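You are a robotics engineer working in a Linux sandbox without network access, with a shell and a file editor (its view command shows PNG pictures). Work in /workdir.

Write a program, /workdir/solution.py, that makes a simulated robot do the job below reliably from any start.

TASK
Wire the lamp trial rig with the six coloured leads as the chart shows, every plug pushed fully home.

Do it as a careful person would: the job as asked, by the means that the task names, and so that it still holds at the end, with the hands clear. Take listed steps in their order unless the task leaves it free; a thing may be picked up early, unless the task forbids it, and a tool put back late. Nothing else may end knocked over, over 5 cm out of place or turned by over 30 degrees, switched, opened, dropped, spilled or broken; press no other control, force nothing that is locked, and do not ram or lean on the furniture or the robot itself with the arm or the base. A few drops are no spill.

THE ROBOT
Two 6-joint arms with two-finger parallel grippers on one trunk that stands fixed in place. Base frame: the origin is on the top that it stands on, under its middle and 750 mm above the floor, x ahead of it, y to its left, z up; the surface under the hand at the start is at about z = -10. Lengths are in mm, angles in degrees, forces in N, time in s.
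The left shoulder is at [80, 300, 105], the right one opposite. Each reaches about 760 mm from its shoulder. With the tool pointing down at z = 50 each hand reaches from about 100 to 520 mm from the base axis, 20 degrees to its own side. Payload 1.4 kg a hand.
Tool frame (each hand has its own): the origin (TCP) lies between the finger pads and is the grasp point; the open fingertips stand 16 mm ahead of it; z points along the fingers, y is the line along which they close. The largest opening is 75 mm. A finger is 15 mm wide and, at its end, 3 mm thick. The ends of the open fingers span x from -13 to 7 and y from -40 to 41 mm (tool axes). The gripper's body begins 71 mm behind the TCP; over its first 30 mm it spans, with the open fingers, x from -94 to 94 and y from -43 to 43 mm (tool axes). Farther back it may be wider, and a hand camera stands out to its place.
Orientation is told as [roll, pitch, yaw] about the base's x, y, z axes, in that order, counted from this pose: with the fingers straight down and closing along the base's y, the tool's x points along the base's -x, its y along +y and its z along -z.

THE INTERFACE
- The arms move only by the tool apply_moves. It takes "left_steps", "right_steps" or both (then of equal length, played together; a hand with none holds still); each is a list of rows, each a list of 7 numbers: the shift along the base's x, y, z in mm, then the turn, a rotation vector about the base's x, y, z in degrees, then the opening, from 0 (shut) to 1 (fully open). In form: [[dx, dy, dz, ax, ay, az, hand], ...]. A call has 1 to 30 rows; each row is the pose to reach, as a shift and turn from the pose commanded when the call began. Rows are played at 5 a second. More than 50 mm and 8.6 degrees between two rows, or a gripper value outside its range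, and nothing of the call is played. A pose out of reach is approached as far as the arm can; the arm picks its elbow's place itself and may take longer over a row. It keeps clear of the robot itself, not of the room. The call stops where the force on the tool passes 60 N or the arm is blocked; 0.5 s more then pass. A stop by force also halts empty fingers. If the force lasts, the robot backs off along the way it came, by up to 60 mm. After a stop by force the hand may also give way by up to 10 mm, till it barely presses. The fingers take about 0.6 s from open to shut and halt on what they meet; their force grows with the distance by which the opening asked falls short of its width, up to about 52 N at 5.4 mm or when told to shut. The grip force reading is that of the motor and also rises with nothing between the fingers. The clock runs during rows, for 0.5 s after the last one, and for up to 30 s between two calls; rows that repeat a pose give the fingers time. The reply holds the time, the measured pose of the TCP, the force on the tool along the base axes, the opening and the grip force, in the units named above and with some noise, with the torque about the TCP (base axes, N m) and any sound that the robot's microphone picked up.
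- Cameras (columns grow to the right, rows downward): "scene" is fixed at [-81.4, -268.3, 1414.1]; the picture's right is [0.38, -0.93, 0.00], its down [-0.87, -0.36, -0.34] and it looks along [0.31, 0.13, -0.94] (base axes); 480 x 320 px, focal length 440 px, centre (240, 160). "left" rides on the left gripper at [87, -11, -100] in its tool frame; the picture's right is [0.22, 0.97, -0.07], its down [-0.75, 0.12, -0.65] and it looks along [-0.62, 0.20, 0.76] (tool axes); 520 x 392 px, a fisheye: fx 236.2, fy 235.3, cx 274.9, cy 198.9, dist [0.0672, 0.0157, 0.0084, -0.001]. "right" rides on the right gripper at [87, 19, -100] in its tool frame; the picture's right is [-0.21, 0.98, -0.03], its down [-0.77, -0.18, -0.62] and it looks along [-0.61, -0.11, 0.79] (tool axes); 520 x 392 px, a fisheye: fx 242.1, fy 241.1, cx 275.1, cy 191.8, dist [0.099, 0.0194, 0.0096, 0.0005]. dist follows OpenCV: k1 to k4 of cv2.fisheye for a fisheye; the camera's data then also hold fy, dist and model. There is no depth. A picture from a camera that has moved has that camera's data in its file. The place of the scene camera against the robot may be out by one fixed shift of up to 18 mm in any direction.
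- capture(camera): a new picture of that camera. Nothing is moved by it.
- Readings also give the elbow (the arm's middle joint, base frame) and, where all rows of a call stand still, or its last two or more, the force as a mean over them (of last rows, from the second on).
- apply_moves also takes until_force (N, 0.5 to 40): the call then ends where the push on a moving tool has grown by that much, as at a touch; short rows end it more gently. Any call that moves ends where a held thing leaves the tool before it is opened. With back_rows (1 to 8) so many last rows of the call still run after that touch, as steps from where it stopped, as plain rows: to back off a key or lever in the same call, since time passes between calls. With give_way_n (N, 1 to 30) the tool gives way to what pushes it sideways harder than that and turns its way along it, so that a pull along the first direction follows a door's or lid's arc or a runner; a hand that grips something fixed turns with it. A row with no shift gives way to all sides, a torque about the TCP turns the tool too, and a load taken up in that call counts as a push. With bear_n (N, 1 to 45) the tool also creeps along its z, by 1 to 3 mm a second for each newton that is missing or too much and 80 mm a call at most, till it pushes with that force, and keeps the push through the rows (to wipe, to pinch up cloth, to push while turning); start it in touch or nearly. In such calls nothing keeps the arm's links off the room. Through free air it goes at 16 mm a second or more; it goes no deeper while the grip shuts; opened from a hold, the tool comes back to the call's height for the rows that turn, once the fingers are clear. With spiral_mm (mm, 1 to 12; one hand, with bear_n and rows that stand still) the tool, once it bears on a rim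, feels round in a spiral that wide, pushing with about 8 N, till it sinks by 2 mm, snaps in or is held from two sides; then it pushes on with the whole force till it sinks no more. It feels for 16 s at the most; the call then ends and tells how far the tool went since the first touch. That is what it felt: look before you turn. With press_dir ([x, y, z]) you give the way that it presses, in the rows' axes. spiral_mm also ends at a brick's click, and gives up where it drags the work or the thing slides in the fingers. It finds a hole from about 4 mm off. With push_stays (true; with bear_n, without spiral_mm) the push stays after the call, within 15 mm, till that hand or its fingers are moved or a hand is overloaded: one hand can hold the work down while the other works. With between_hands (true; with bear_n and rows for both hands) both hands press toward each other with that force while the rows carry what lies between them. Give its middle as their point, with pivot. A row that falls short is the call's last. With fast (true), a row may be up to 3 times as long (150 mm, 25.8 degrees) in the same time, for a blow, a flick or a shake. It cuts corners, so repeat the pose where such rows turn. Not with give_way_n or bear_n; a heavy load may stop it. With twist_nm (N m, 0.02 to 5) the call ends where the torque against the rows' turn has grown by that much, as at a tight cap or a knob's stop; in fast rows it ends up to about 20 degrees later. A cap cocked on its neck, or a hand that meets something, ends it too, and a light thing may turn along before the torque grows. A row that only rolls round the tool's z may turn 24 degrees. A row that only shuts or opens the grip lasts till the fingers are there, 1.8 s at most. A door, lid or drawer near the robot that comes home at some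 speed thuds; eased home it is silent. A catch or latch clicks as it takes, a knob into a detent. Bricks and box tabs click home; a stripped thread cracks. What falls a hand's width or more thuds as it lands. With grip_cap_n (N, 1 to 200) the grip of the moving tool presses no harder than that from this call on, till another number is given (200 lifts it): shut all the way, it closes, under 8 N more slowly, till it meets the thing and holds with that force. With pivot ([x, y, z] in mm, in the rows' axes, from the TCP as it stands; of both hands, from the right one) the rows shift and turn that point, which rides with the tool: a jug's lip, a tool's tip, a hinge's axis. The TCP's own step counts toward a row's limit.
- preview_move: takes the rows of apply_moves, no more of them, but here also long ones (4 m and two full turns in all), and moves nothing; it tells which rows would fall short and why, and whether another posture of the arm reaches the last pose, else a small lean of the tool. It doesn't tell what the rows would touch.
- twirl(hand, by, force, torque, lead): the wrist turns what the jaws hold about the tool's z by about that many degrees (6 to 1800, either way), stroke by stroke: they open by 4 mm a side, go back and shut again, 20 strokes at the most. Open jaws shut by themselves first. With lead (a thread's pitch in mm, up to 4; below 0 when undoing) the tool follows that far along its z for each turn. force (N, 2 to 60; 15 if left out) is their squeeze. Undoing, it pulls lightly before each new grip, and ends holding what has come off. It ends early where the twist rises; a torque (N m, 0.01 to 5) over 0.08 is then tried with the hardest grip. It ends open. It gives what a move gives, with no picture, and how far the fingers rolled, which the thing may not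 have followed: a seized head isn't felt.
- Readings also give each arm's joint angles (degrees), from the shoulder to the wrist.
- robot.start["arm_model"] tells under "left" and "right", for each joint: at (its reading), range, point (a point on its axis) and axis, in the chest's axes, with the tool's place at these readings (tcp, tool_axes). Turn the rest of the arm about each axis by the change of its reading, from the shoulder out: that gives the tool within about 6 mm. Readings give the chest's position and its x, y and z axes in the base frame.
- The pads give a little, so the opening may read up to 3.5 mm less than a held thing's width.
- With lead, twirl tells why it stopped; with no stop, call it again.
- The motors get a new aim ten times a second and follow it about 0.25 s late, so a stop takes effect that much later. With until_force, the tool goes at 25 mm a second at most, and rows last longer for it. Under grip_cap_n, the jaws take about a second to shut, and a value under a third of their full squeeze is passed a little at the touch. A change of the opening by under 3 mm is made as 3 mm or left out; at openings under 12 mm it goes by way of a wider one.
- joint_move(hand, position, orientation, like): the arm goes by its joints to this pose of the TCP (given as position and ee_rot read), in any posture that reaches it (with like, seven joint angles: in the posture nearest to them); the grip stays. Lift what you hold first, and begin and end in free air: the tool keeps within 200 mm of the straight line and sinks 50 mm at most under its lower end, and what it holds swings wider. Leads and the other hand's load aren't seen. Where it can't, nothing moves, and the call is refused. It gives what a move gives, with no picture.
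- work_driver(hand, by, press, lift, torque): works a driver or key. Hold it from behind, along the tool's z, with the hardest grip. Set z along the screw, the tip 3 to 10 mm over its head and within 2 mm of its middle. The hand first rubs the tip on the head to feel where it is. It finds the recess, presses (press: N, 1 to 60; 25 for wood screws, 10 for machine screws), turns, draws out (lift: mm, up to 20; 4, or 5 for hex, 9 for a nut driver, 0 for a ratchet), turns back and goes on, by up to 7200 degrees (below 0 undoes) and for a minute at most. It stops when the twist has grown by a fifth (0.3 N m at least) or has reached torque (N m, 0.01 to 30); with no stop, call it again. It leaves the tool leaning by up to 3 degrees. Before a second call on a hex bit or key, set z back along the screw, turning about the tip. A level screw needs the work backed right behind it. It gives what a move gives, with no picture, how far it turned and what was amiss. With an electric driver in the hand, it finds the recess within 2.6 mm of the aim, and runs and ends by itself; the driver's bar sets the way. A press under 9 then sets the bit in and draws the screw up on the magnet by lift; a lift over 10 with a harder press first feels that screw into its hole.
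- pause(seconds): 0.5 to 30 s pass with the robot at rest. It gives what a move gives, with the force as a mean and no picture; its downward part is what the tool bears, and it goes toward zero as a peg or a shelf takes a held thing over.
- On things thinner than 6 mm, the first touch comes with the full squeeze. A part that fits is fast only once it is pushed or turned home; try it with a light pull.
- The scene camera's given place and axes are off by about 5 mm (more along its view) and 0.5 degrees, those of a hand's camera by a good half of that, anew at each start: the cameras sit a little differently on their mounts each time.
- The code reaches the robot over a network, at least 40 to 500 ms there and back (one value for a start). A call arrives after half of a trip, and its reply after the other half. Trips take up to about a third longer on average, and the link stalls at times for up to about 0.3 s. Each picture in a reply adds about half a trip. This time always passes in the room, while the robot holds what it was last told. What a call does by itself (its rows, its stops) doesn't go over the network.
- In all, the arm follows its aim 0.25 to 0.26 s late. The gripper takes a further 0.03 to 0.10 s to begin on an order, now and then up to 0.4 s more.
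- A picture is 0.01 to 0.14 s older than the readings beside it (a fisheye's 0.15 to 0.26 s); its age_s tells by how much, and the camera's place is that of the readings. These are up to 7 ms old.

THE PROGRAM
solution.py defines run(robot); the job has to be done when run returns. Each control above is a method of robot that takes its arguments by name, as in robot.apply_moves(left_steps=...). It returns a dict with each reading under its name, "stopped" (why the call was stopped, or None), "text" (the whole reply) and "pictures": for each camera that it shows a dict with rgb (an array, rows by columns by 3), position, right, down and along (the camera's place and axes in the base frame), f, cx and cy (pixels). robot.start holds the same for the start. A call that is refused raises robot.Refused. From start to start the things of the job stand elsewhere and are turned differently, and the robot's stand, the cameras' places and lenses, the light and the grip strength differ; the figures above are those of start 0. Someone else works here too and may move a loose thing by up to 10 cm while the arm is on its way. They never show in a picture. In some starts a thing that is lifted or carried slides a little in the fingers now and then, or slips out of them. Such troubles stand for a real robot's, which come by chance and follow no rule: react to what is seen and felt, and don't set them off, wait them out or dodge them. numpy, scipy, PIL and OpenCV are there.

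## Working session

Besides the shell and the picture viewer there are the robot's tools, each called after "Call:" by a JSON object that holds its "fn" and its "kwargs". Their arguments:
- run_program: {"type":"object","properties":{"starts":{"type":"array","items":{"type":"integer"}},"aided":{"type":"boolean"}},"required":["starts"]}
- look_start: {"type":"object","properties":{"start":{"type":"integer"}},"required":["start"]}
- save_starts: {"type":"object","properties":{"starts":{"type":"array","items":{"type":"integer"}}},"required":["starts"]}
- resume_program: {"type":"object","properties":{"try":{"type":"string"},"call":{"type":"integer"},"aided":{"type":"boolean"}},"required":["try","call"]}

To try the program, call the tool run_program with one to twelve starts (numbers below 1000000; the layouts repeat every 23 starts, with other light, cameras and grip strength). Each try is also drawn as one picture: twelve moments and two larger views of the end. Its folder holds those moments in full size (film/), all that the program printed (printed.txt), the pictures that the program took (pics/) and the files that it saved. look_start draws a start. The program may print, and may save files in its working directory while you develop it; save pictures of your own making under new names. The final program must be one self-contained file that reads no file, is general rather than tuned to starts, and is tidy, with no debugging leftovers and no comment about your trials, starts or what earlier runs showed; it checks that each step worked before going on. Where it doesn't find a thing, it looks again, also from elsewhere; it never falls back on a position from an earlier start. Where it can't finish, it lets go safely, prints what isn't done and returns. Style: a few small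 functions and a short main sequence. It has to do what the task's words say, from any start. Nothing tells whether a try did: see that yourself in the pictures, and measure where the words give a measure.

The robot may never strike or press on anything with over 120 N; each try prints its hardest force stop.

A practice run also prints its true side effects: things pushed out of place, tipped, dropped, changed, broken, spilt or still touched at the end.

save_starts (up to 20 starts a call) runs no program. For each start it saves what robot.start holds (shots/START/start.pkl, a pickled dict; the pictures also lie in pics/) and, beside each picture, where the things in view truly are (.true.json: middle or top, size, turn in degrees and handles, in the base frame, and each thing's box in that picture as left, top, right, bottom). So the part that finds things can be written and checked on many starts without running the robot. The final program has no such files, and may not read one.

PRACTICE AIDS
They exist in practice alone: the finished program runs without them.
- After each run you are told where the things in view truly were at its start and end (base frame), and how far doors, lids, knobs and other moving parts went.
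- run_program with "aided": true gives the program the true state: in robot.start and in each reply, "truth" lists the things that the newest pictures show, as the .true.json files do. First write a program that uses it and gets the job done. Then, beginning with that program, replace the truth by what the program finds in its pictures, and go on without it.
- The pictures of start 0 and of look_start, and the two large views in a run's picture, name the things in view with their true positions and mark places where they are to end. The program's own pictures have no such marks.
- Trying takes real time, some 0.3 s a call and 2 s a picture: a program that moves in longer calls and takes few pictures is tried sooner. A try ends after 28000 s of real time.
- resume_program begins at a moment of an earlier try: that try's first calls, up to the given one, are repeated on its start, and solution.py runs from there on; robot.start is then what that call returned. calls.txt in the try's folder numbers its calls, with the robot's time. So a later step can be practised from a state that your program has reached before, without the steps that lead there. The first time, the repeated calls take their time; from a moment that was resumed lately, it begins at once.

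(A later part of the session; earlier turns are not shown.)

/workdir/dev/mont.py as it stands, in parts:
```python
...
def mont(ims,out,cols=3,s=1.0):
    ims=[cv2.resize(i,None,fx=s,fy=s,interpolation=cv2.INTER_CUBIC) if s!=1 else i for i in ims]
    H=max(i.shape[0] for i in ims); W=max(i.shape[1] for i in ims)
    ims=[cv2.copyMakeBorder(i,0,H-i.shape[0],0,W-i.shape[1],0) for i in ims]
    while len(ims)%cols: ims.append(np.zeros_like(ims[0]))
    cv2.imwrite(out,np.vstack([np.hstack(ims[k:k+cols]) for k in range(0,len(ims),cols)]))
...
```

```bash
cd /workdir && ls . src dev runs && cat src/a_geometry.py src/b_rig.py
```

```text
.:
dev
pics
runs
shots
solution.py
src
start0
v

dev:
cam.py
e2.py
e3.py
e4.py
e5.py
fitkin.py
front.png
kin.py
lib.py
mont.py
pnp_truth.py
rigmeasure.py
sfm.py
t_cal.py
t_cal2.py
t_spot.py

runs:
003_start0
004_start0
005_start0
005_start23
006_start0
007_start0

src:
a_geometry.py
b_rig.py
"""Wires the lamp trial rig. Lengths are in mm, angles in degrees; poses are 4 x 4 matrices."""
import itertools
import math

import cv2
import numpy as np
from scipy import ndimage
from scipy.optimize import least_squares
from scipy.spatial.transform import Rotation

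# ---------------------------------------------------------------- geometry

X, Y, Z = np.eye(3)


def frame(position=(0, 0, 0), axes=np.eye(3)):
    pose = np.eye(4)
    pose[:3, :3], pose[:3, 3] = axes, position
    return pose


def turn(axis, angle):
    """The pose that turns about x (0), y (1) or z (2)."""
    i, j = (axis + 1) % 3, (axis + 2) % 3
    pose = np.eye(4)
    pose[i, i] = pose[j, j] = math.cos(math.radians(angle))
    pose[j, i] = math.sin(math.radians(angle))
    pose[i, j] = -pose[j, i]
    return pose


def nudge(six):
    return frame(six[:3]) @ turn(2, six[5]) @ turn(1, six[4]) @ turn(0, six[3])


def apply(pose, points):
    return np.asarray(points) @ pose[:3, :3].T + pose[:3, 3]


inv = np.linalg.inv


def length(vectors):
    return np.linalg.norm(vectors, axis=-1)


def unit(vectors):
    return vectors / (length(vectors)[..., None] + 1e-9)


def heading(vector):
    return math.degrees(math.atan2(vector[1], vector[0]))


def grid(*axes):
    return np.stack(np.meshgrid(*axes, indexing="ij"), -1)


class View:
    """A picture together with the pose of the camera that took it."""

    def __init__(self, picture):
        self.rgb = picture["rgb"]
        axes = np.array([picture[key] for key in ("right", "down", "along")]).T
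        self.pose = frame(picture["position"], Rotation.from_matrix(axes).as_matrix())
        self.focal = np.array([picture["f"], picture.get("fy", picture["f"])])
        self.centre = np.array([picture["cx"], picture["cy"]]) - 0.5
        self.fisheye = picture.get("dist") if picture.get("model") == "fisheye" else None

    def pixels(self, points):
        local = apply(inv(self.pose), points)
        off_axis = length(local[..., :2]) + 1e-9
        angle = np.minimum(np.arctan2(off_axis, local[..., 2]), 1.5)
        if self.fisheye is None:
            radius = np.tan(angle)
        else:
            radius = angle * np.polyval([*self.fisheye[::-1], 1], angle ** 2)
        return self.centre + self.focal * local[..., :2] * (radius / off_axis)[..., None]

    def sample(self, image, points):
        """The image's values at a 2-d array of points in the room; 0 outside the picture."""
        return cv2.remap(image, self.pixels(points).astype(np.float32), None, cv2.INTER_LINEAR)


# ---------------------------------------------------------------- the arms' build

# Joints: base yaw, shoulder, elbow, wrist pitch, wrist yaw, roll; all counted as on the right arm.
FEET = {"left": np.array([60., 300, 0]), "right": np.array([60., -300, 0])}
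UPPER_ARM, FOREARM, WRIST, HAND = (0, 0, 264), (245, 0, 60), (74, 0, 0), (44, 0, 166.3)
SHOULDER = (20, 0, 105)


def links(joints):
    """Poses of shoulder, elbow, wrist pitch joint, wrist centre and tool, from the arm's foot."""
    shoulder = turn(2, joints[0]) @ frame(SHOULDER)
    elbow = shoulder @ turn(1, joints[1]) @ frame(UPPER_ARM)
    pitch = elbow @ turn(1, joints[2] - 90) @ frame(FOREARM)
    wrist = pitch @ turn(1, joints[3]) @ frame(WRIST)
    tool = wrist @ turn(2, joints[4]) @ turn(0, joints[5]) @ turn(1, 90) @ frame(HAND)
    return np.array([shoulder, elbow, pitch, wrist, tool])


def joints_for(tool):
    """The joint angles that put the tool at this pose from the arm's foot, or None."""
    x, y, z = tool[:3, 3] - tool[:3, :3] @ HAND
    yaw = heading((x, y))
    hand = turn(2, -yaw) @ tool @ turn(1, -90)
    pitch = math.atan2(-hand[2, 0], hand[0, 0])
    ahead = math.hypot(x, y) - SHOULDER[0] - WRIST[0] * math.cos(pitch)
    above = z - SHOULDER[2] + WRIST[0] * math.sin(pitch)
    upper, fore = UPPER_ARM[2], math.hypot(*FOREARM)
    cosine = (ahead ** 2 + above ** 2 - upper ** 2 - fore ** 2) / (2 * upper * fore)
    if abs(cosine) > 1:
        return None
    bend = math.acos(cosine)
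    shoulder = math.atan2(ahead, above) - math.atan2(fore * math.sin(bend), upper + fore * cosine)
    elbow = bend + math.atan2(FOREARM[2], FOREARM[0])
    return np.degrees([math.radians(yaw), shoulder, elbow, pitch + math.pi / 2 - shoulder - elbow,
                       math.asin(np.clip(hand[1, 0], -1, 1)), math.atan2(-hand[1, 2], hand[1, 1])])


# ---------------------------------------------------------------- the rig

# The rig's axes: to the right along its front, into the sockets, up; from the middle socket.
SOCKETS = {"SUPPLY OUT": -379.7, "SURGE IN": -288.3, "SURGE OUT": -248.3, "DUSK OUT": -168.7,
           "DRIVER IN": -85.5, "DRIVER DIM": -45.5, "DRIVER 1": 0.5, "DRIVER 2": 40.5,
           "DRIVER 3": 80.5, "WARM IN": 193.3, "COOL IN": 286.5, "AMBER IN": 379.7}
WORD_SIZES = {"OUT": (30.5, 10.5), "IN": (15.5, 13), "DIM": (29.5, 12.5), "1": (5.5, 13.5),
              "2": (9, 12), "3": (8.5, 11.5), "SUPPLY": (53, 10), "SURGE": (53, 10.5),
              "DUSK": (49.5, 12.5), "DRIVER": (53, 10), "WARM": (53, 12.5), "COOL": (52.5, 13),
              "AMBER": (53, 10.5)}
MODULES = {  # middle, width, depth, top, colour
    "SUPPLY": (-379.7, 85, 85, 77, (55, 95, 150)), "SURGE": (-268.5, 85, 60, 45, (180, 165, 45)),
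    "DUSK": (-168.7, 63, 60, 45, (115, 120, 130)), "DRIVER": (-1.5, 214, 70, 45, (185, 185, 190)),
    "WARM": (193.3, 67, 85, 45, (185, 185, 185)), "COOL": (286.5, 67, 85, 45, (185, 185, 185)),
    "AMBER": (379.7, 67, 85, 45, (185, 185, 185))}
PLATE_TOP, BENCH_LEVEL = -35, -39
FINE = 0.5  # mm per pixel of a flattened view of the rig's front


def word_image(word, width, height):
    canvas = np.zeros((120, 100 * len(word)), np.uint8)
    cv2.putText(canvas, word, (15, 90), cv2.FONT_HERSHEY_SIMPLEX, 3, 255, 12)
    x, y, w, h = cv2.boundingRect(canvas)
    size = round(width / FINE), round(height / FINE)
    return cv2.resize(canvas[y:y + h, x:x + w], size, interpolation=cv2.INTER_AREA) / 255


def front_marks():
    """Place and look of each hole and word on the rig's front."""
    steps = np.arange(-4.5, 4.6, FINE)
    marks = [((across, 0, 0), -1.0 * (length(grid(steps, steps)) < 3.3)) for across in SOCKETS.values()]
    words = [(name.split()[1], across - 1.3 * name.endswith("1"), 16.1) for name, across in SOCKETS.items()]
    words += [(name, module[0], 34.5) for name, module in MODULES.items()]
    for word, across, up in words:
        ink = 1 if across == SOCKETS["SUPPLY OUT"] else -1
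        marks.append(((across, 0, up), ink * word_image(word, *WORD_SIZES[word])))
    return [(np.array(place), cv2.GaussianBlur(np.pad(look, 5).astype(np.float32), (0, 0), 1.8))
            for place, look in marks]


MARKS = front_marks()


def rig_pose(numbers):
    x, y, z, yaw, scale = numbers
    return frame((x, y, z)) @ turn(2, yaw - 90) @ frame(axes=scale * np.eye(3))


def tints(rgb):
    """Brightness and two hues, on a scale on which a change of the light is only a shift."""
    mix = np.array([[.2, .2, .2], [1, 1, -2], [-2, 2, 0]], np.float32)
    return np.log(np.asarray(rgb, np.float32) + 15) @ mix.T


def colour_sketch():
    """Points on and around the rig, with their colours."""
    dots = []
    for middle, width, depth, top, colour in MODULES.values():
        for across in middle + np.linspace(-.3, .3, 3) * width:
            dots += [((across, .25 * depth, top), colour), ((across, .75 * depth, top), colour),
                     ((across, 0, -12), colour)]
    dots += [((across, back, PLATE_TOP), (45, 45, 45)) for across in (-324, -122, 125, 140, 240, 333)
             for back in (5, 25)]
    dots += [((across, back, BENCH_LEVEL), (95, 135, 130)) for across in range(-400, 401, 50)
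             for back in (-30, -60)]
    dots += [((across, back, BENCH_LEVEL), (95, 135, 130)) for across in (-480, 480) for back in (-20, 20)]
    return np.array([place for place, _ in dots]), tints([colour for _, colour in dots])


def spot_rig(views):
    """A first guess of the rig's place, where its colours agree best with all the pictures."""
    places, wanted = colour_sketch()
    images = [np.dstack([cv2.GaussianBlur(tints(view.rgb), (0, 0), 1.5), np.ones(view.rgb.shape[:2], np.float32)])
              for view in views]

    def agreement(origins, yaw):
        points = origins[:, None] + apply(turn(2, yaw - 90), places)
        total = 0
        for view, image in zip(views, images):
            sampled = view.sample(image, points)
            seen = sampled[..., 3:] > .99
            count = seen.sum(1, keepdims=True) + 1e-6
            found, sought = ((part - (part * seen).sum(1, keepdims=True) / count) * seen
                             for part in (sampled[..., :3], wanted))
            spread = np.sqrt(((found ** 2).sum((1, 2)) + 5) * ((sought ** 2).sum((1, 2)) + 5))
            total = total + (found * sought).sum((1, 2)) / spread * count.ravel()
        return total.max(), *origins[total.argmax()], yaw

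    origins = grid(np.arange(150, 700, 15.), np.arange(-450, 450, 15.), [35]).reshape(-1, 3)
    _, x, y, z, yaw = max(agreement(origins, yaw) for yaw in range(-75, 76, 3))
    origins = grid(x + np.arange(-20, 21, 4), y + np.arange(-20, 21, 4), [z]).reshape(-1, 3)
    return np.array([*max(agreement(origins, yaw + by) for by in range(-3, 4))[1:], 1])


def peak(scores):
    """The highest score and its place, between the pixels, from the middle of the array."""
    i, j = np.unravel_index(scores[1:-1, 1:-1].argmax(), np.subtract(scores.shape, 2))
    near = scores[i:i + 3, j:j + 3]
    if near.max() > near[1, 1]:
        return 0, np.zeros(2)
    between = [(line[0] - line[2]) / (2 * (line[0] - 2 * line[1] + line[2]) - 1e-9) for line in (near[:, 1], near[1])]
    return near[1, 1], np.array([i + 1, j + 1]) + between - (np.array(scores.shape) - 1) / 2


def find_marks(view, rig, reach):
    """The marks seen within reach of where they are expected: rig places and rays in the camera's axes."""
    grey = cv2.cvtColor(view.rgb, cv2.COLOR_RGB2GRAY).astype(np.float32)
    eye = apply(inv(rig), view.pose[:3, 3])
    found = []
    for place, look in MARKS:
        if -eye[1] < 0.35 * length(eye - place) or length(eye - place) ** 2 > -560 * eye[1]:
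            continue
        rows, columns = (np.arange(n + round(2 * reach / FINE)) * FINE for n in look.shape)
        window = place + grid(rows.mean() - rows, [0], columns - columns.mean())[:, 0, :, ::-1]
        score, (down, right) = peak(cv2.matchTemplate(view.sample(grey, apply(rig, window)), look,
                                                      cv2.TM_CCOEFF_NORMED))
        if score > (0.88 if place[2] == 0 else 0.75):
            seen = apply(inv(view.pose) @ rig, place + FINE * np.array([right, 0, -down]))
            found.append((place, unit(seen)))
    return np.array(found).reshape(-1, 2, 3)
```

```bash
cd /workdir && cat dev/kin.py dev/e5.py dev/lib.py dev/mont.py dev/t_cal2.py
```

```text
import time, pickle, os
import numpy as np
from scipy.spatial.transform import Rotation as Rot
R0=np.diag([-1.,1,-1]); RZERO=np.array([[0,0,1.],[0,1,0],[-1,0,0]])
SIDE={'left':-1,'right':1}
def rot(ax,a): return Rot.from_euler(ax,a,degrees=True).as_matrix()
def rpy(r,p,y): return rot('xyz',[r,p,y])@R0
def to_rpy(R): return Rot.from_matrix(R@R0).as_euler('xyz',degrees=True)
def foot(h): return np.array([60.,-300*SIDE[h],0])
def joints(r,h):
    j=r[h+'_joint angles']; s=SIDE[h]
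    return np.array([s*j[0],j[1],j[3],j[4],-s*(j[5]-90),s*j[6]])
def fk(h,q):
    R=rot('z',q[0]); p=foot(h)+R@[20,0,105]
    R=R@rot('y',q[1]); p=p+R@[0,0,264]
    R=R@rot('y',q[2]-90); p=p+R@[245,0,60]
    R=R@rot('y',q[3]); p=p+R@[74,0,0]
    R=R@rot('z',q[4])@rot('x',q[5]); p=p+R@[166.3,0,-44]
    return p,R@RZERO
def ik(h,p,R):
    w=np.asarray(p)-R@[44,0,166.3]-foot(h)
    a=np.degrees(np.arctan2(w[1],w[0]))
    ph,q5,q6=Rot.from_matrix(rot('z',-a)@R@RZERO.T).as_euler('YZX',degrees=True)
    x=np.hypot(w[0],w[1])-20-74*np.cos(np.radians(ph)); z=w[2]-105+74*np.sin(np.radians(ph))
    L1,L2=264,np.hypot(245,60); d=np.hypot(x,z)
    c=(d*d-L1*L1-L2*L2)/(2*L1*L2)
    if abs(c)>1: return None
    e=np.arccos(c)
    q2=np.degrees(np.arctan2(x,z)-np.arctan2(L2*np.sin(e),L1+L2*np.cos(e)))
    q3=np.degrees(e+np.arctan2(60,245))
    return np.array([a,q2,q3,ph+90-q2-q3,q5,q6])
def pose(r,h): return np.array(r[h+'_position']),rpy(*r[h+'_ee_rot'])
class Bot:
    def __init__(s,robot):
        s.robot=robot; s.last=robot.start; s.log=[('start',{},robot.start)]; s.cmd={}; s.g={'left':1.,'right':1.}
    def call(s,name,**k):
        r=getattr(s.robot,name)(**k); s.log.append((name,k,r))
        if 'left_position' in r: s.last=r
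        return r
    def jm(s,h,p,R):
        r=s.call('joint_move',hand=h,position=[float(x) for x in p],orientation=[float(x) for x in to_rpy(R)]); s.cmd[h]=(np.array(p,float),R); return r
    def go(s,goals,hold=0,n=None,**k):
        ds={h:(np.array(p)-s.cmd[h][0],Rot.from_matrix(R@s.cmd[h][1].T).as_rotvec(degrees=True)) for h,(p,R) in goals.items()}
        n=n or int(max(max(np.linalg.norm(d)/35,np.linalg.norm(w)/8) for d,w in ds.values()))+1
        a={h+'_steps':[[float(x) for x in [*(d*min(i/n,1)),*(w*min(i/n,1)),s.g[h]]] for i in range(1,n+1+hold)] for h,(d,w) in ds.items()}
        r=s.call('apply_moves',**a,**k)
        for h,(p,R) in goals.items(): s.cmd[h]=(np.array(p,float),R)
        r['cmd']=dict(s.cmd)
        if r['stopped']: print('STOP',r['stopped'])
        return r
    def cap(s,c):
        r=s.call('capture',camera=c); r['reading']=s.last; return r
    def save(s): pickle.dump(s.log,open('log.pkl','wb'))
np.set_printoptions(precision=2,suppress=True,linewidth=170)
def jac(h,q,pt=None):
    p,R=fk(h,q); pt=p if pt is None else pt; J=[]
    for j in range(6):
        p2,R2=fk(h,q+np.eye(6)[j]*.01); w=Rot.from_matrix(R2@R.T).as_rotvec()
        J.append(np.r_[(p2-p+np.cross(w,pt-p))/1000,w]/np.radians(.01))
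    return np.array(J).T
OFF={'left':np.array([-1.22,0.6,0.15,-0.45,0.16,-0.22]),'right':np.array([-1.35,0.75,0.25,2.85,0.53,-1.15])}
BAND=np.array([.3,.75,.85,.7,.7,.55]); K=np.array([80,80,80,10,10,10.])
def run(robot):
    b=Bot(robot); keys=set(robot.start)|{'cmd','truth'}
    def q(h): return ik(h,*pose(b.last,h))
    def true(h): return fk(h,q(h)+OFF[h])
    def extra(r): return {a:r[a] for a in set(r)-keys if 'mean' not in a and 'allow' not in a}
    def to(h,p,R,hold=3,**k):
        g=ik(h,np.array(p,float),R)-OFF[h]; d=g-q(h)
        c=np.where(abs(d)>.12,g+BAND*np.sign(d),ik(h,*b.cmd[h]))
        r=b.go({h:fk(h,c)},hold=hold,**k); print('to',h,true(h)[0]-p,q(h)-g,r[h+'_ft_force'],r[h+'_width'],r[h+'_grasp_force'],extra(r))
    def look(*cams):
        for c in cams: r=b.cap(c)
        p,R=true('left')
        for t in [t for t in r['truth'] if t['name']=='brown lead plug'][1:]: print('   truth',t['centre'],t['yaw'],t['tilt'],R.T@(t['centre']-p))
        return t
    b.jm('left',[280,150,140],rpy(0,0,0)); b.jm('right',[280,-300,140],rpy(0,-30,60))
    R=rpy(0,-33,-100); a=rot('z',-100)[:,0]; c=np.array([358,-30,-3.4])
    G=np.array([-3.,0,10])
    b.g['left']=.4
    to('left',c-R@G+[0,0,50],R); look('left')
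    to('left',c-R@G+[0,0,8],R); look('left')
    to('left',c-R@G+[0,0,0],R); look('left')
    to('left',c-R@G+[0,0,-4],R); look('left')
    b.g['left']=0; r=b.go({'left':b.cmd['left']},hold=2); print(r['left_width'],r['left_grasp_force'],extra(r)); look('left','right')
    to('left',c-R@G+[0,0,40],R); t=look('left')
    R=rpy(0,-33,5.1); n=rot('z',5.1)[:,0]; s=np.array([396.8,209.3,28.5])
    to('left',s-R@G-n*80+[0,0,20],R); look('left','scene')
    to('left',s-R@G-n*32,R); 
    to('right',[340,30,60],rpy(0,-45,75)); t=look('left','right')
    p,Rt=true('left'); G=Rt.T@(t['centre']-p)
    to('left',s-R@G-n*24,R); t=look('left','right')
    for F,depth in ((2,0),(4,0),(6,0),(9,3),(12,6),(16,9),(20,9),(10,9),(0,9)):
        g=ik('left',s-R@G-n*(21.5-depth),R)-OFF['left']; J=jac('left',g,fk('left',g)[0]+R@G)
        c=g+np.degrees(J[:3].T@(F*n)/K)
        r=b.go({'left':fk('left',c)},hold=4); print('F',F,q('left')-g,c-q('left'),jac('left',q('left')).T@np.r_[r['left_mean force'],r['left_moment']],r['left_mean force'],r['left_width'],extra(r)); look('left','right')
    b.g['left']=.3; b.go({'left':b.cmd['left']},hold=2); look('left','right')
    to('left',s-R@G-n*25+[0,0,40],R); look('left','right','scene')
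    b.save()
import os; os.environ['OPENBLAS_NUM_THREADS']='1'
import sys,glob,pickle,json,time; sys.path.insert(0,'/workdir/dev')
for _f in sorted(glob.glob('/workdir/src/*.py')): exec(compile(open(_f).read(),_f,'exec'))
from mont import mont
from cam import load,truth
np.set_printoptions(precision=2,suppress=True,linewidth=170)
import sys,cv2,numpy as np
def mont(ims,out,cols=3,s=1.0):
    ims=[cv2.resize(i,None,fx=s,fy=s,interpolation=cv2.INTER_CUBIC) if s!=1 else i for i in ims]
    H=max(i.shape[0] for i in ims); W=max(i.shape[1] for i in ims)
    ims=[cv2.copyMakeBorder(i,0,H-i.shape[0],0,W-i.shape[1],0) for i in ims]
    while len(ims)%cols: ims.append(np.zeros_like(ims[0]))
    cv2.imwrite(out,np.vstack([np.hstack(ims[k:k+cols]) for k in range(0,len(ims),cols)]))
if __name__=='__main__':
    out,cols,s=sys.argv[1],int(sys.argv[2]),float(sys.argv[3])
    ims=[]
    for f in sys.argv[4:]:
        im=cv2.imread(f)
        if 'scene' not in f and 'film' not in f: im=im[::-1,::-1].copy()
        cv2.putText(im,f.split('/')[-1][:-4],(3,14),0,0.45,(0,255,255),1); ims.append(im)
    mont(ims,out,cols,s)
from lib import *
import kin
sys.argv,runs=sys.argv[:1],sys.argv[1:]
from t_cal import shots_of
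def grav(q):
    L=links(q); P=L[:,:3,3]; T=L[-1]
    A=[(P[0],Z),(P[0],L[0,:3,1]),(P[1],L[0,:3,1]),(P[2],L[0,:3,1]),(P[3],L[3,:3,2]),(P[3],T[:3,2])]
    ms=[((P[0]+P[1])/2,1.4,1),((P[1]+P[2])/2,1.0,2),(P[3],.45,3),(P[3]+T[:3,2]*30,.4,4),(P[3]+T[:3,2]*80,.6,5),(apply(T,[70,0,-100]),.1,5)]
    return np.array([sum(np.cross(p-A[j][0],[0,0,-9.81e-3*m])@A[j][1] for p,m,l in ms if l>=j) for j in range(6)])
N=36
def cam(v,e): return frame(FEET[v.hand])@nudge(e[12:18])@links(v.q+e[:6]+e[18:24]*v.g+e[24:30]*v.gs+e[30:36]*v.d)[-1]@v.mount@nudge(e[6:12])
def solve(S,x,x0,sig,scale):
    free=sig>0; x=np.where(free,x,x0)
    def res(y,prior=True):
        x[free]=y; rig=rig_pose(x[:5])
        r=np.vstack([(unit(apply(inv(cam(v,x[5:5+N] if v.hand=='left' else x[5+N:]))@rig,v.marks[:,0]))-v.marks[:,1])*240 for v in S])
        if not prior: return r
        n=length(r)[:,None]/scale+1e-9
        return np.r_[(r/scale*np.sqrt(np.log1p(n*n))/n).ravel(),(x-x0)[free]/sig[free]]
    y=least_squares(res,x[free],x_scale=sig[free],max_nfev=10).x
    return x,length(res(y,False))
for run in runs:
    st,S=shots_of(run); prev={}
    for v in S: v.g=grav(v.q); v.gs=np.tanh(v.g/.03); v.d=np.clip(v.q-prev.get(v.hand,v.q),-1,1); prev[v.hand]=v.q
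    print(np.array([v.g for v in S]).mean(0),np.array([v.g for v in S]).std(0))
    x0=np.r_[422,-74,30,5,1,np.zeros(2*N)]; x=x0.copy()
    def sigs(br,g,gs,d): a=[2]*6+[4]*3+[.4]*3+[0]*3+[br,br,0]+[0,g/3,g/3,g,g,3*g]+[0,0,0,gs,gs,gs]+[d]*6; return np.array([50,50,15,5,.03]+a+a)
    for reach,sc in((20,8),(10,3),(5,1.5)):
        for v in S:
            v.pose=cam(v,x[5:5+N] if v.hand=='left' else x[5+N:]); v.marks=find_marks(v,rig_pose(x[:5]),reach)
        x,e=solve(S,x,x0,sigs(0,0,0,0),sc)
    for o in ((0,0,0,0),(0,1,0,0),(0,0,.5,0),(0,0,0,.3),(0,1,.5,.3),(1,1,.5,.3)):
        y,e=solve(S,x.copy(),x0,sigs(*o),1); print(o,np.percentile(e,[50,90,98]),y[:5]*[1,1,1,1,100])
        if o[1] and o[2]: print('   ',y[5:11],y[20:5+N]); print('   ',y[5+N:11+N],y[20+N:])
```

```bash
cd /workdir && ls runs/007_start0/pics | grep png | tr '\n' ' ' && cat runs/007_start0/printed.txt && P=runs/007_start0/pics; python3 dev/mont.py v/a.png 3 1.2 $P/005_*.png $P/007_*.png $P/011_*.png $P/013_*.png $P/017_*.png $P/020_*.png
```

```text
000_left.png 000_right.png 000_scene.png 005_left.png 007_left.png 009_left.png 011_left.png 014_left.png 015_right.png 017_left.png 020_left.png 021_scene.png 025_left.png 026_right.png 028_left.png 029_right.png 031_left.png 032_right.png 035_left.png 036_right.png 038_left.png 039_right.png 041_left.png 042_right.png 045_left.png 046_right.png 048_left.png 049_right.png 051_left.png 052_right.png 055_left.png 056_right.png 058_left.png 059_right.png 061_left.png 062_right.png 065_left.png 066_right.png 067_scene.png to left [-0.65  1.11  0.5 ] [-0.01 -0.39  0.45 -0.14  0.15  0.11] [-0.1, 1.6, -0.3] 30.1 0.0 {}
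   truth [358.0, -30.0, -3.0] 170.0 90 [23.39  0.64 52.58]
to left [-0.73 -1.13 -2.5 ] [-0.19  0.34  0.05 -0.28  0.03  0.05] [0.5, -1.3, 0.0] 30.1 0.1 {}
   truth [358.0, -30.0, -3.0] 170.0 90 [ 0.8   0.56 13.61]
to left [ 0.74 -0.22  1.3 ] [ 0.08  0.13 -0.54  0.58 -0.13  0.3 ] [-0.6, -0.7, 0.8] 30.1 0.1 {}
   truth [358.0, -30.0, -3.0] 170.0 90 [-2.43 -0.73 10.71]
to left [ 1.13 -0.53  5.  ] [ 0.09 -0.24 -0.81  0.91 -0.05 -0.42] [-0.3, 0.9, 6.6] 30.2 0.4 {}
   truth [358.0, -30.0, -3.0] 170.0 90 [-2.37 -1.25 10.33]
12.3 51.7 {}
   truth [362.0, -31.0, -3.0] 0.0 90 [-3.01  4.99 10.47]
to left [ 0.16 -2.63 -0.63] [-0.29  0.43 -0.51 -0.01  0.16 -0.21] [0.8, -0.5, 0.0] 12.3 52.1 {}
   truth [364.0, -32.0, 34.0] -136.0 90 [-0.57  5.64 10.76]
to left [ 4.75 -2.57  1.41] [ 0.23 -0.35  0.5  -1.98 -0.47  0.3 ] [1.2, -1.9, -0.1] 12.1 52.3 {}
   truth [330.0, 204.0, 51.0] 150.0 92 [-10.42   3.83  13.88]
to left [-2.59  0.47 -0.88] [-0.09  0.   -0.03  0.69 -0.03  0.05] [-1.8, 0.6, 0.3] 12.1 52.1 {}
to right [-0.34 -1.32  0.59] [-0.1  -0.05 -0.33  0.87  0.08 -0.33] [-1.0, -2.4, -0.1] 75.0 0.0 {}
   truth [370.0, 213.0, 28.0] 159.0 91 [-9.78  5.62 13.94]
to left [-2.78  0.44 -1.2 ] [-0.07 -0.38  0.57 -0.01 -0.1  -0.06] [-2.1, 0.6, 0.3] 12.1 52.3 {}
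   truth [371.0, 209.0, 28.0] 149.0 91 [-11.05   6.95  13.85]
F 2 [ 0.03 -0.76  0.62 -0.9  -0.04 -0.16] [ 0.14  0.67 -1.05 -1.49  0.76  0.21] [-0.19  0.27  0.96  0.61 -0.12  0.  ] [-2.72, 0.18, -0.35] 12.1 {}
   truth [377.0, 207.0, 31.0] 153.0 92 [-10.6    5.6   13.95]
F 4 [ 0.03 -0.75  0.6  -0.96  0.06 -0.22] [ 0.3   0.57 -1.46 -3.82  1.39  0.31] [-0.45  0.26  1.41  1.01 -0.24  0.04] [-4.73, 0.01, 0.23] 12.1 {}
   truth [377.0, 207.0, 31.0] 153.0 92 [-10.14   5.52  13.91]
F 6 [ 0.1  -0.78  0.59 -1.06  0.01 -0.05] [ 0.39  0.49 -1.88 -6.11  2.16  0.18] [-0.59  0.28  1.57  1.12 -0.33 -0.01] [-5.42, -0.3, 0.24] 12.1 {}
   truth [377.0, 207.0, 31.0] 154.0 92 [-9.51  5.41 13.88]
F 9 [-0.21 -1.24  0.92 -0.8   0.29 -0.26] [ 0.94  0.81 -2.87 -9.98  2.92  0.46] [-1.36  0.2   3.03  2.27 -0.66  0.02] [-12.02, -0.78, 1.52] 12.1 {}
   truth [377.0, 207.0, 31.0] 156.0 92 [-8.9   5.25 13.85]
F 12 [-0.47 -1.55  1.09 -0.47  0.46 -0.37] [  1.45   0.98  -3.69 -13.94   3.77   0.64] [-1.59  0.56  4.05  3.01 -0.83  0.09] [-14.64, -0.61, 1.4] 12.1 {}
   truth [377.0, 207.0, 31.0] 159.0 92 [-8.    5.36 13.57]
F 16 [-0.72 -1.96  1.4  -0.29  0.63  0.07] [  2.03   1.2   -4.87 -18.96   4.95   0.29] [-2.2   0.11  5.06  3.94 -1.04  0.01] [-20.94, -1.02, 3.52] 12.1 {}
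   truth [377.0, 207.0, 31.0] 170.0 92 [-7.08  5.03 13.35]
F 20 [-0.61 -1.77  1.1  -0.14  0.72  0.07] [  2.24   0.82  -5.44 -23.92   6.26   0.38] [-2.59  0.5   6.46  4.89 -1.3   0.03] [-25.01, -0.98, 3.2] 12.1 {}
   truth [377.0, 207.0, 31.0] 173.0 91 [-5.86  4.6  13.12]
F 10 [-0.67 -1.28  1.1   0.2   0.29  0.14] [  1.49   0.81  -3.27 -12.23   3.2    0.09] [-1.46  0.28  3.27  2.49 -0.74  0.02] [-12.69, -0.89, 1.75] 12.1 {}
   truth [377.0, 207.0, 29.0] 169.0 91 [-8.61  5.23 13.27]
F 0 [-0.29 -1.14  1.14  0.61 -0.66  0.23] [ 0.29  1.14 -1.14 -0.61  0.66 -0.23] [-0.05  0.23  0.7   0.46 -0.07  0.03] [-1.75, 0.43, -0.23] 12.1 {}
   truth [377.0, 207.0, 27.0] 133.0 91 [-10.53   4.91  14.29]
   truth [362.0, 155.0, -3.0] 48.0 89 [ 21.62 -46.25  29.57]
to left [-0.26  0.39  1.96] [ 0.01 -0.64  0.27 -0.17  0.07  0.02] [1.1, 0.5, -0.6] 22.1 0.2 {}
   truth [362.0, 155.0, -3.0] 48.0 89 [ 42.88 -45.51  67.53][ WARN:0@0.029] global loadsave.cpp:275 findDecoder imread_('runs/007_start0/pics/013_*.png'): can't open/read file: check file path/integrity
Traceback (most recent call last):
  File "/workdir/dev/mont.py", line 13, in <module>
    if 'scene' not in f and 'film' not in f: im=im[::-1,::-1].copy()
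                                                ~~^^^^^^^^^^^
TypeError: 'NoneType' object is not subscriptable
```

```bash
cd /workdir && P=runs/007_start0/pics; python3 dev/mont.py v/a.png 3 1.2 $P/005_*.png $P/011_*.png $P/014_*.png $P/017_*.png $P/020_*.png $P/028_*.png; python3 dev/mont.py v/b.png 3 1.2 $P/029_*.png $P/031_*.png $P/032_*.png $P/055_*.png $P/056_*.png $P/066_*.png
```

```text
(no output)
```

View /workdir/v/a.png

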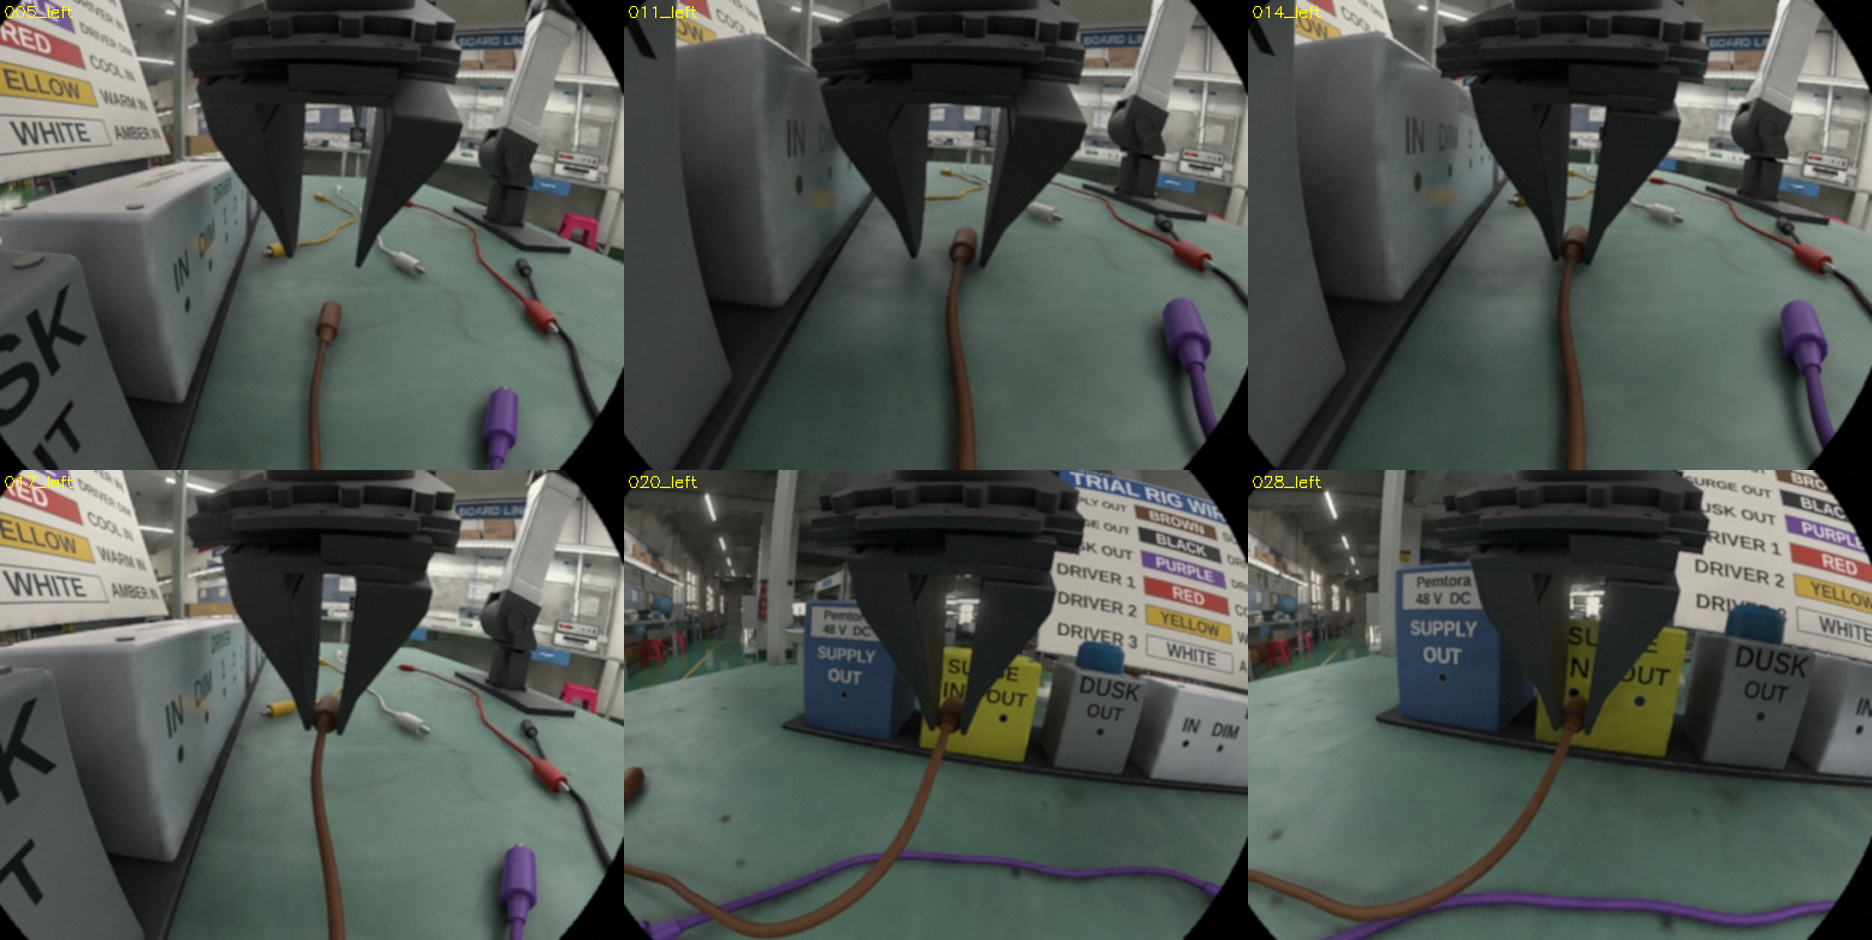

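View /workdir/v/b.png

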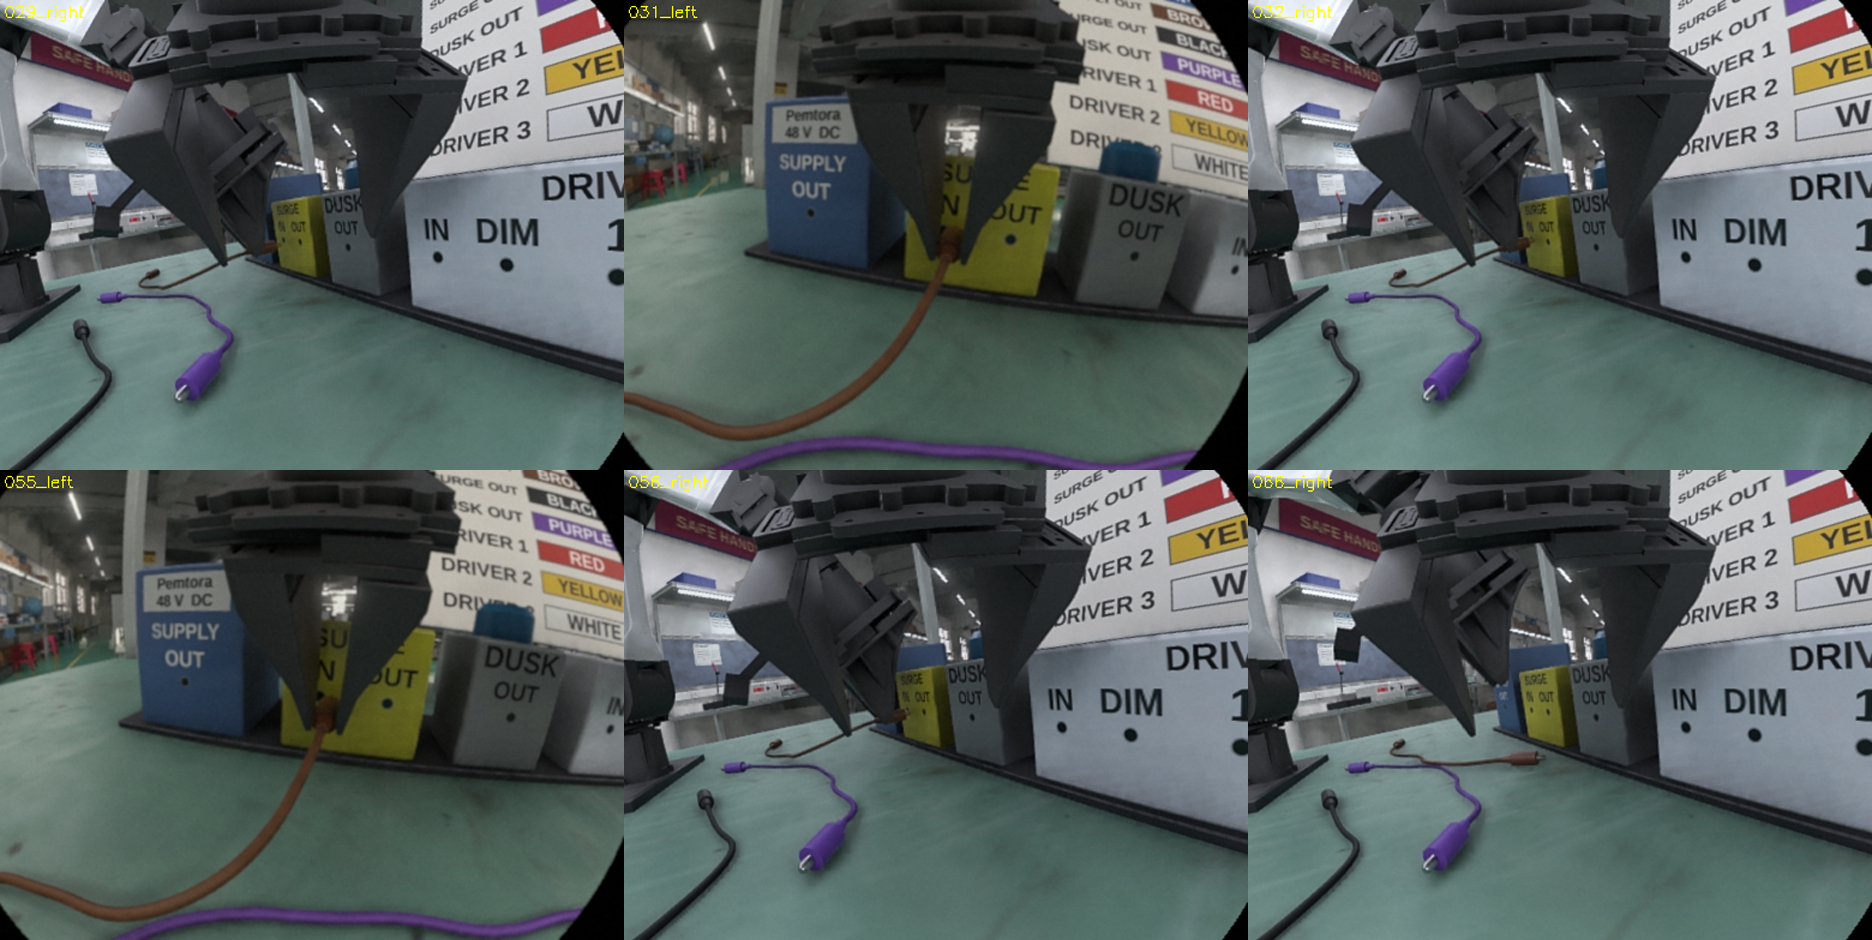

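```bash
cd /workdir && cat > dev/crop.py <<'E'
import sys,cv2,numpy as np
from mont import mont
out,cols,s,x0,y0,w,h=sys.argv[1],int(sys.argv[2]),float(sys.argv[3]),*map(int,sys.argv[4:8])
ims=[]
for f in sys.argv[8:]:
    im=cv2.imread(f)[::-1,::-1][y0:y0+h,x0:x0+w]
    im=(255*(im/255.)**.7).astype(np.uint8)
    im=cv2.resize(im,None,fx=s,fy=s,interpolation=cv2.INTER_CUBIC)
    cv2.putText(im,f.split('/')[-1][:-4],(3,14),0,0.45,(0,255,255),1); ims.append(im)
mont(ims,out,cols)
E
P=runs/007_start0/pics; python3 dev/crop.py v/a.png 4 6 235 165 70 80 $P/014_*.png $P/017_*.png $P/020_*.png $P/025_*.png $P/028_*.png $P/031_*.png $P/045_*.png $P/055_*.png
```

```text
(no output)
```

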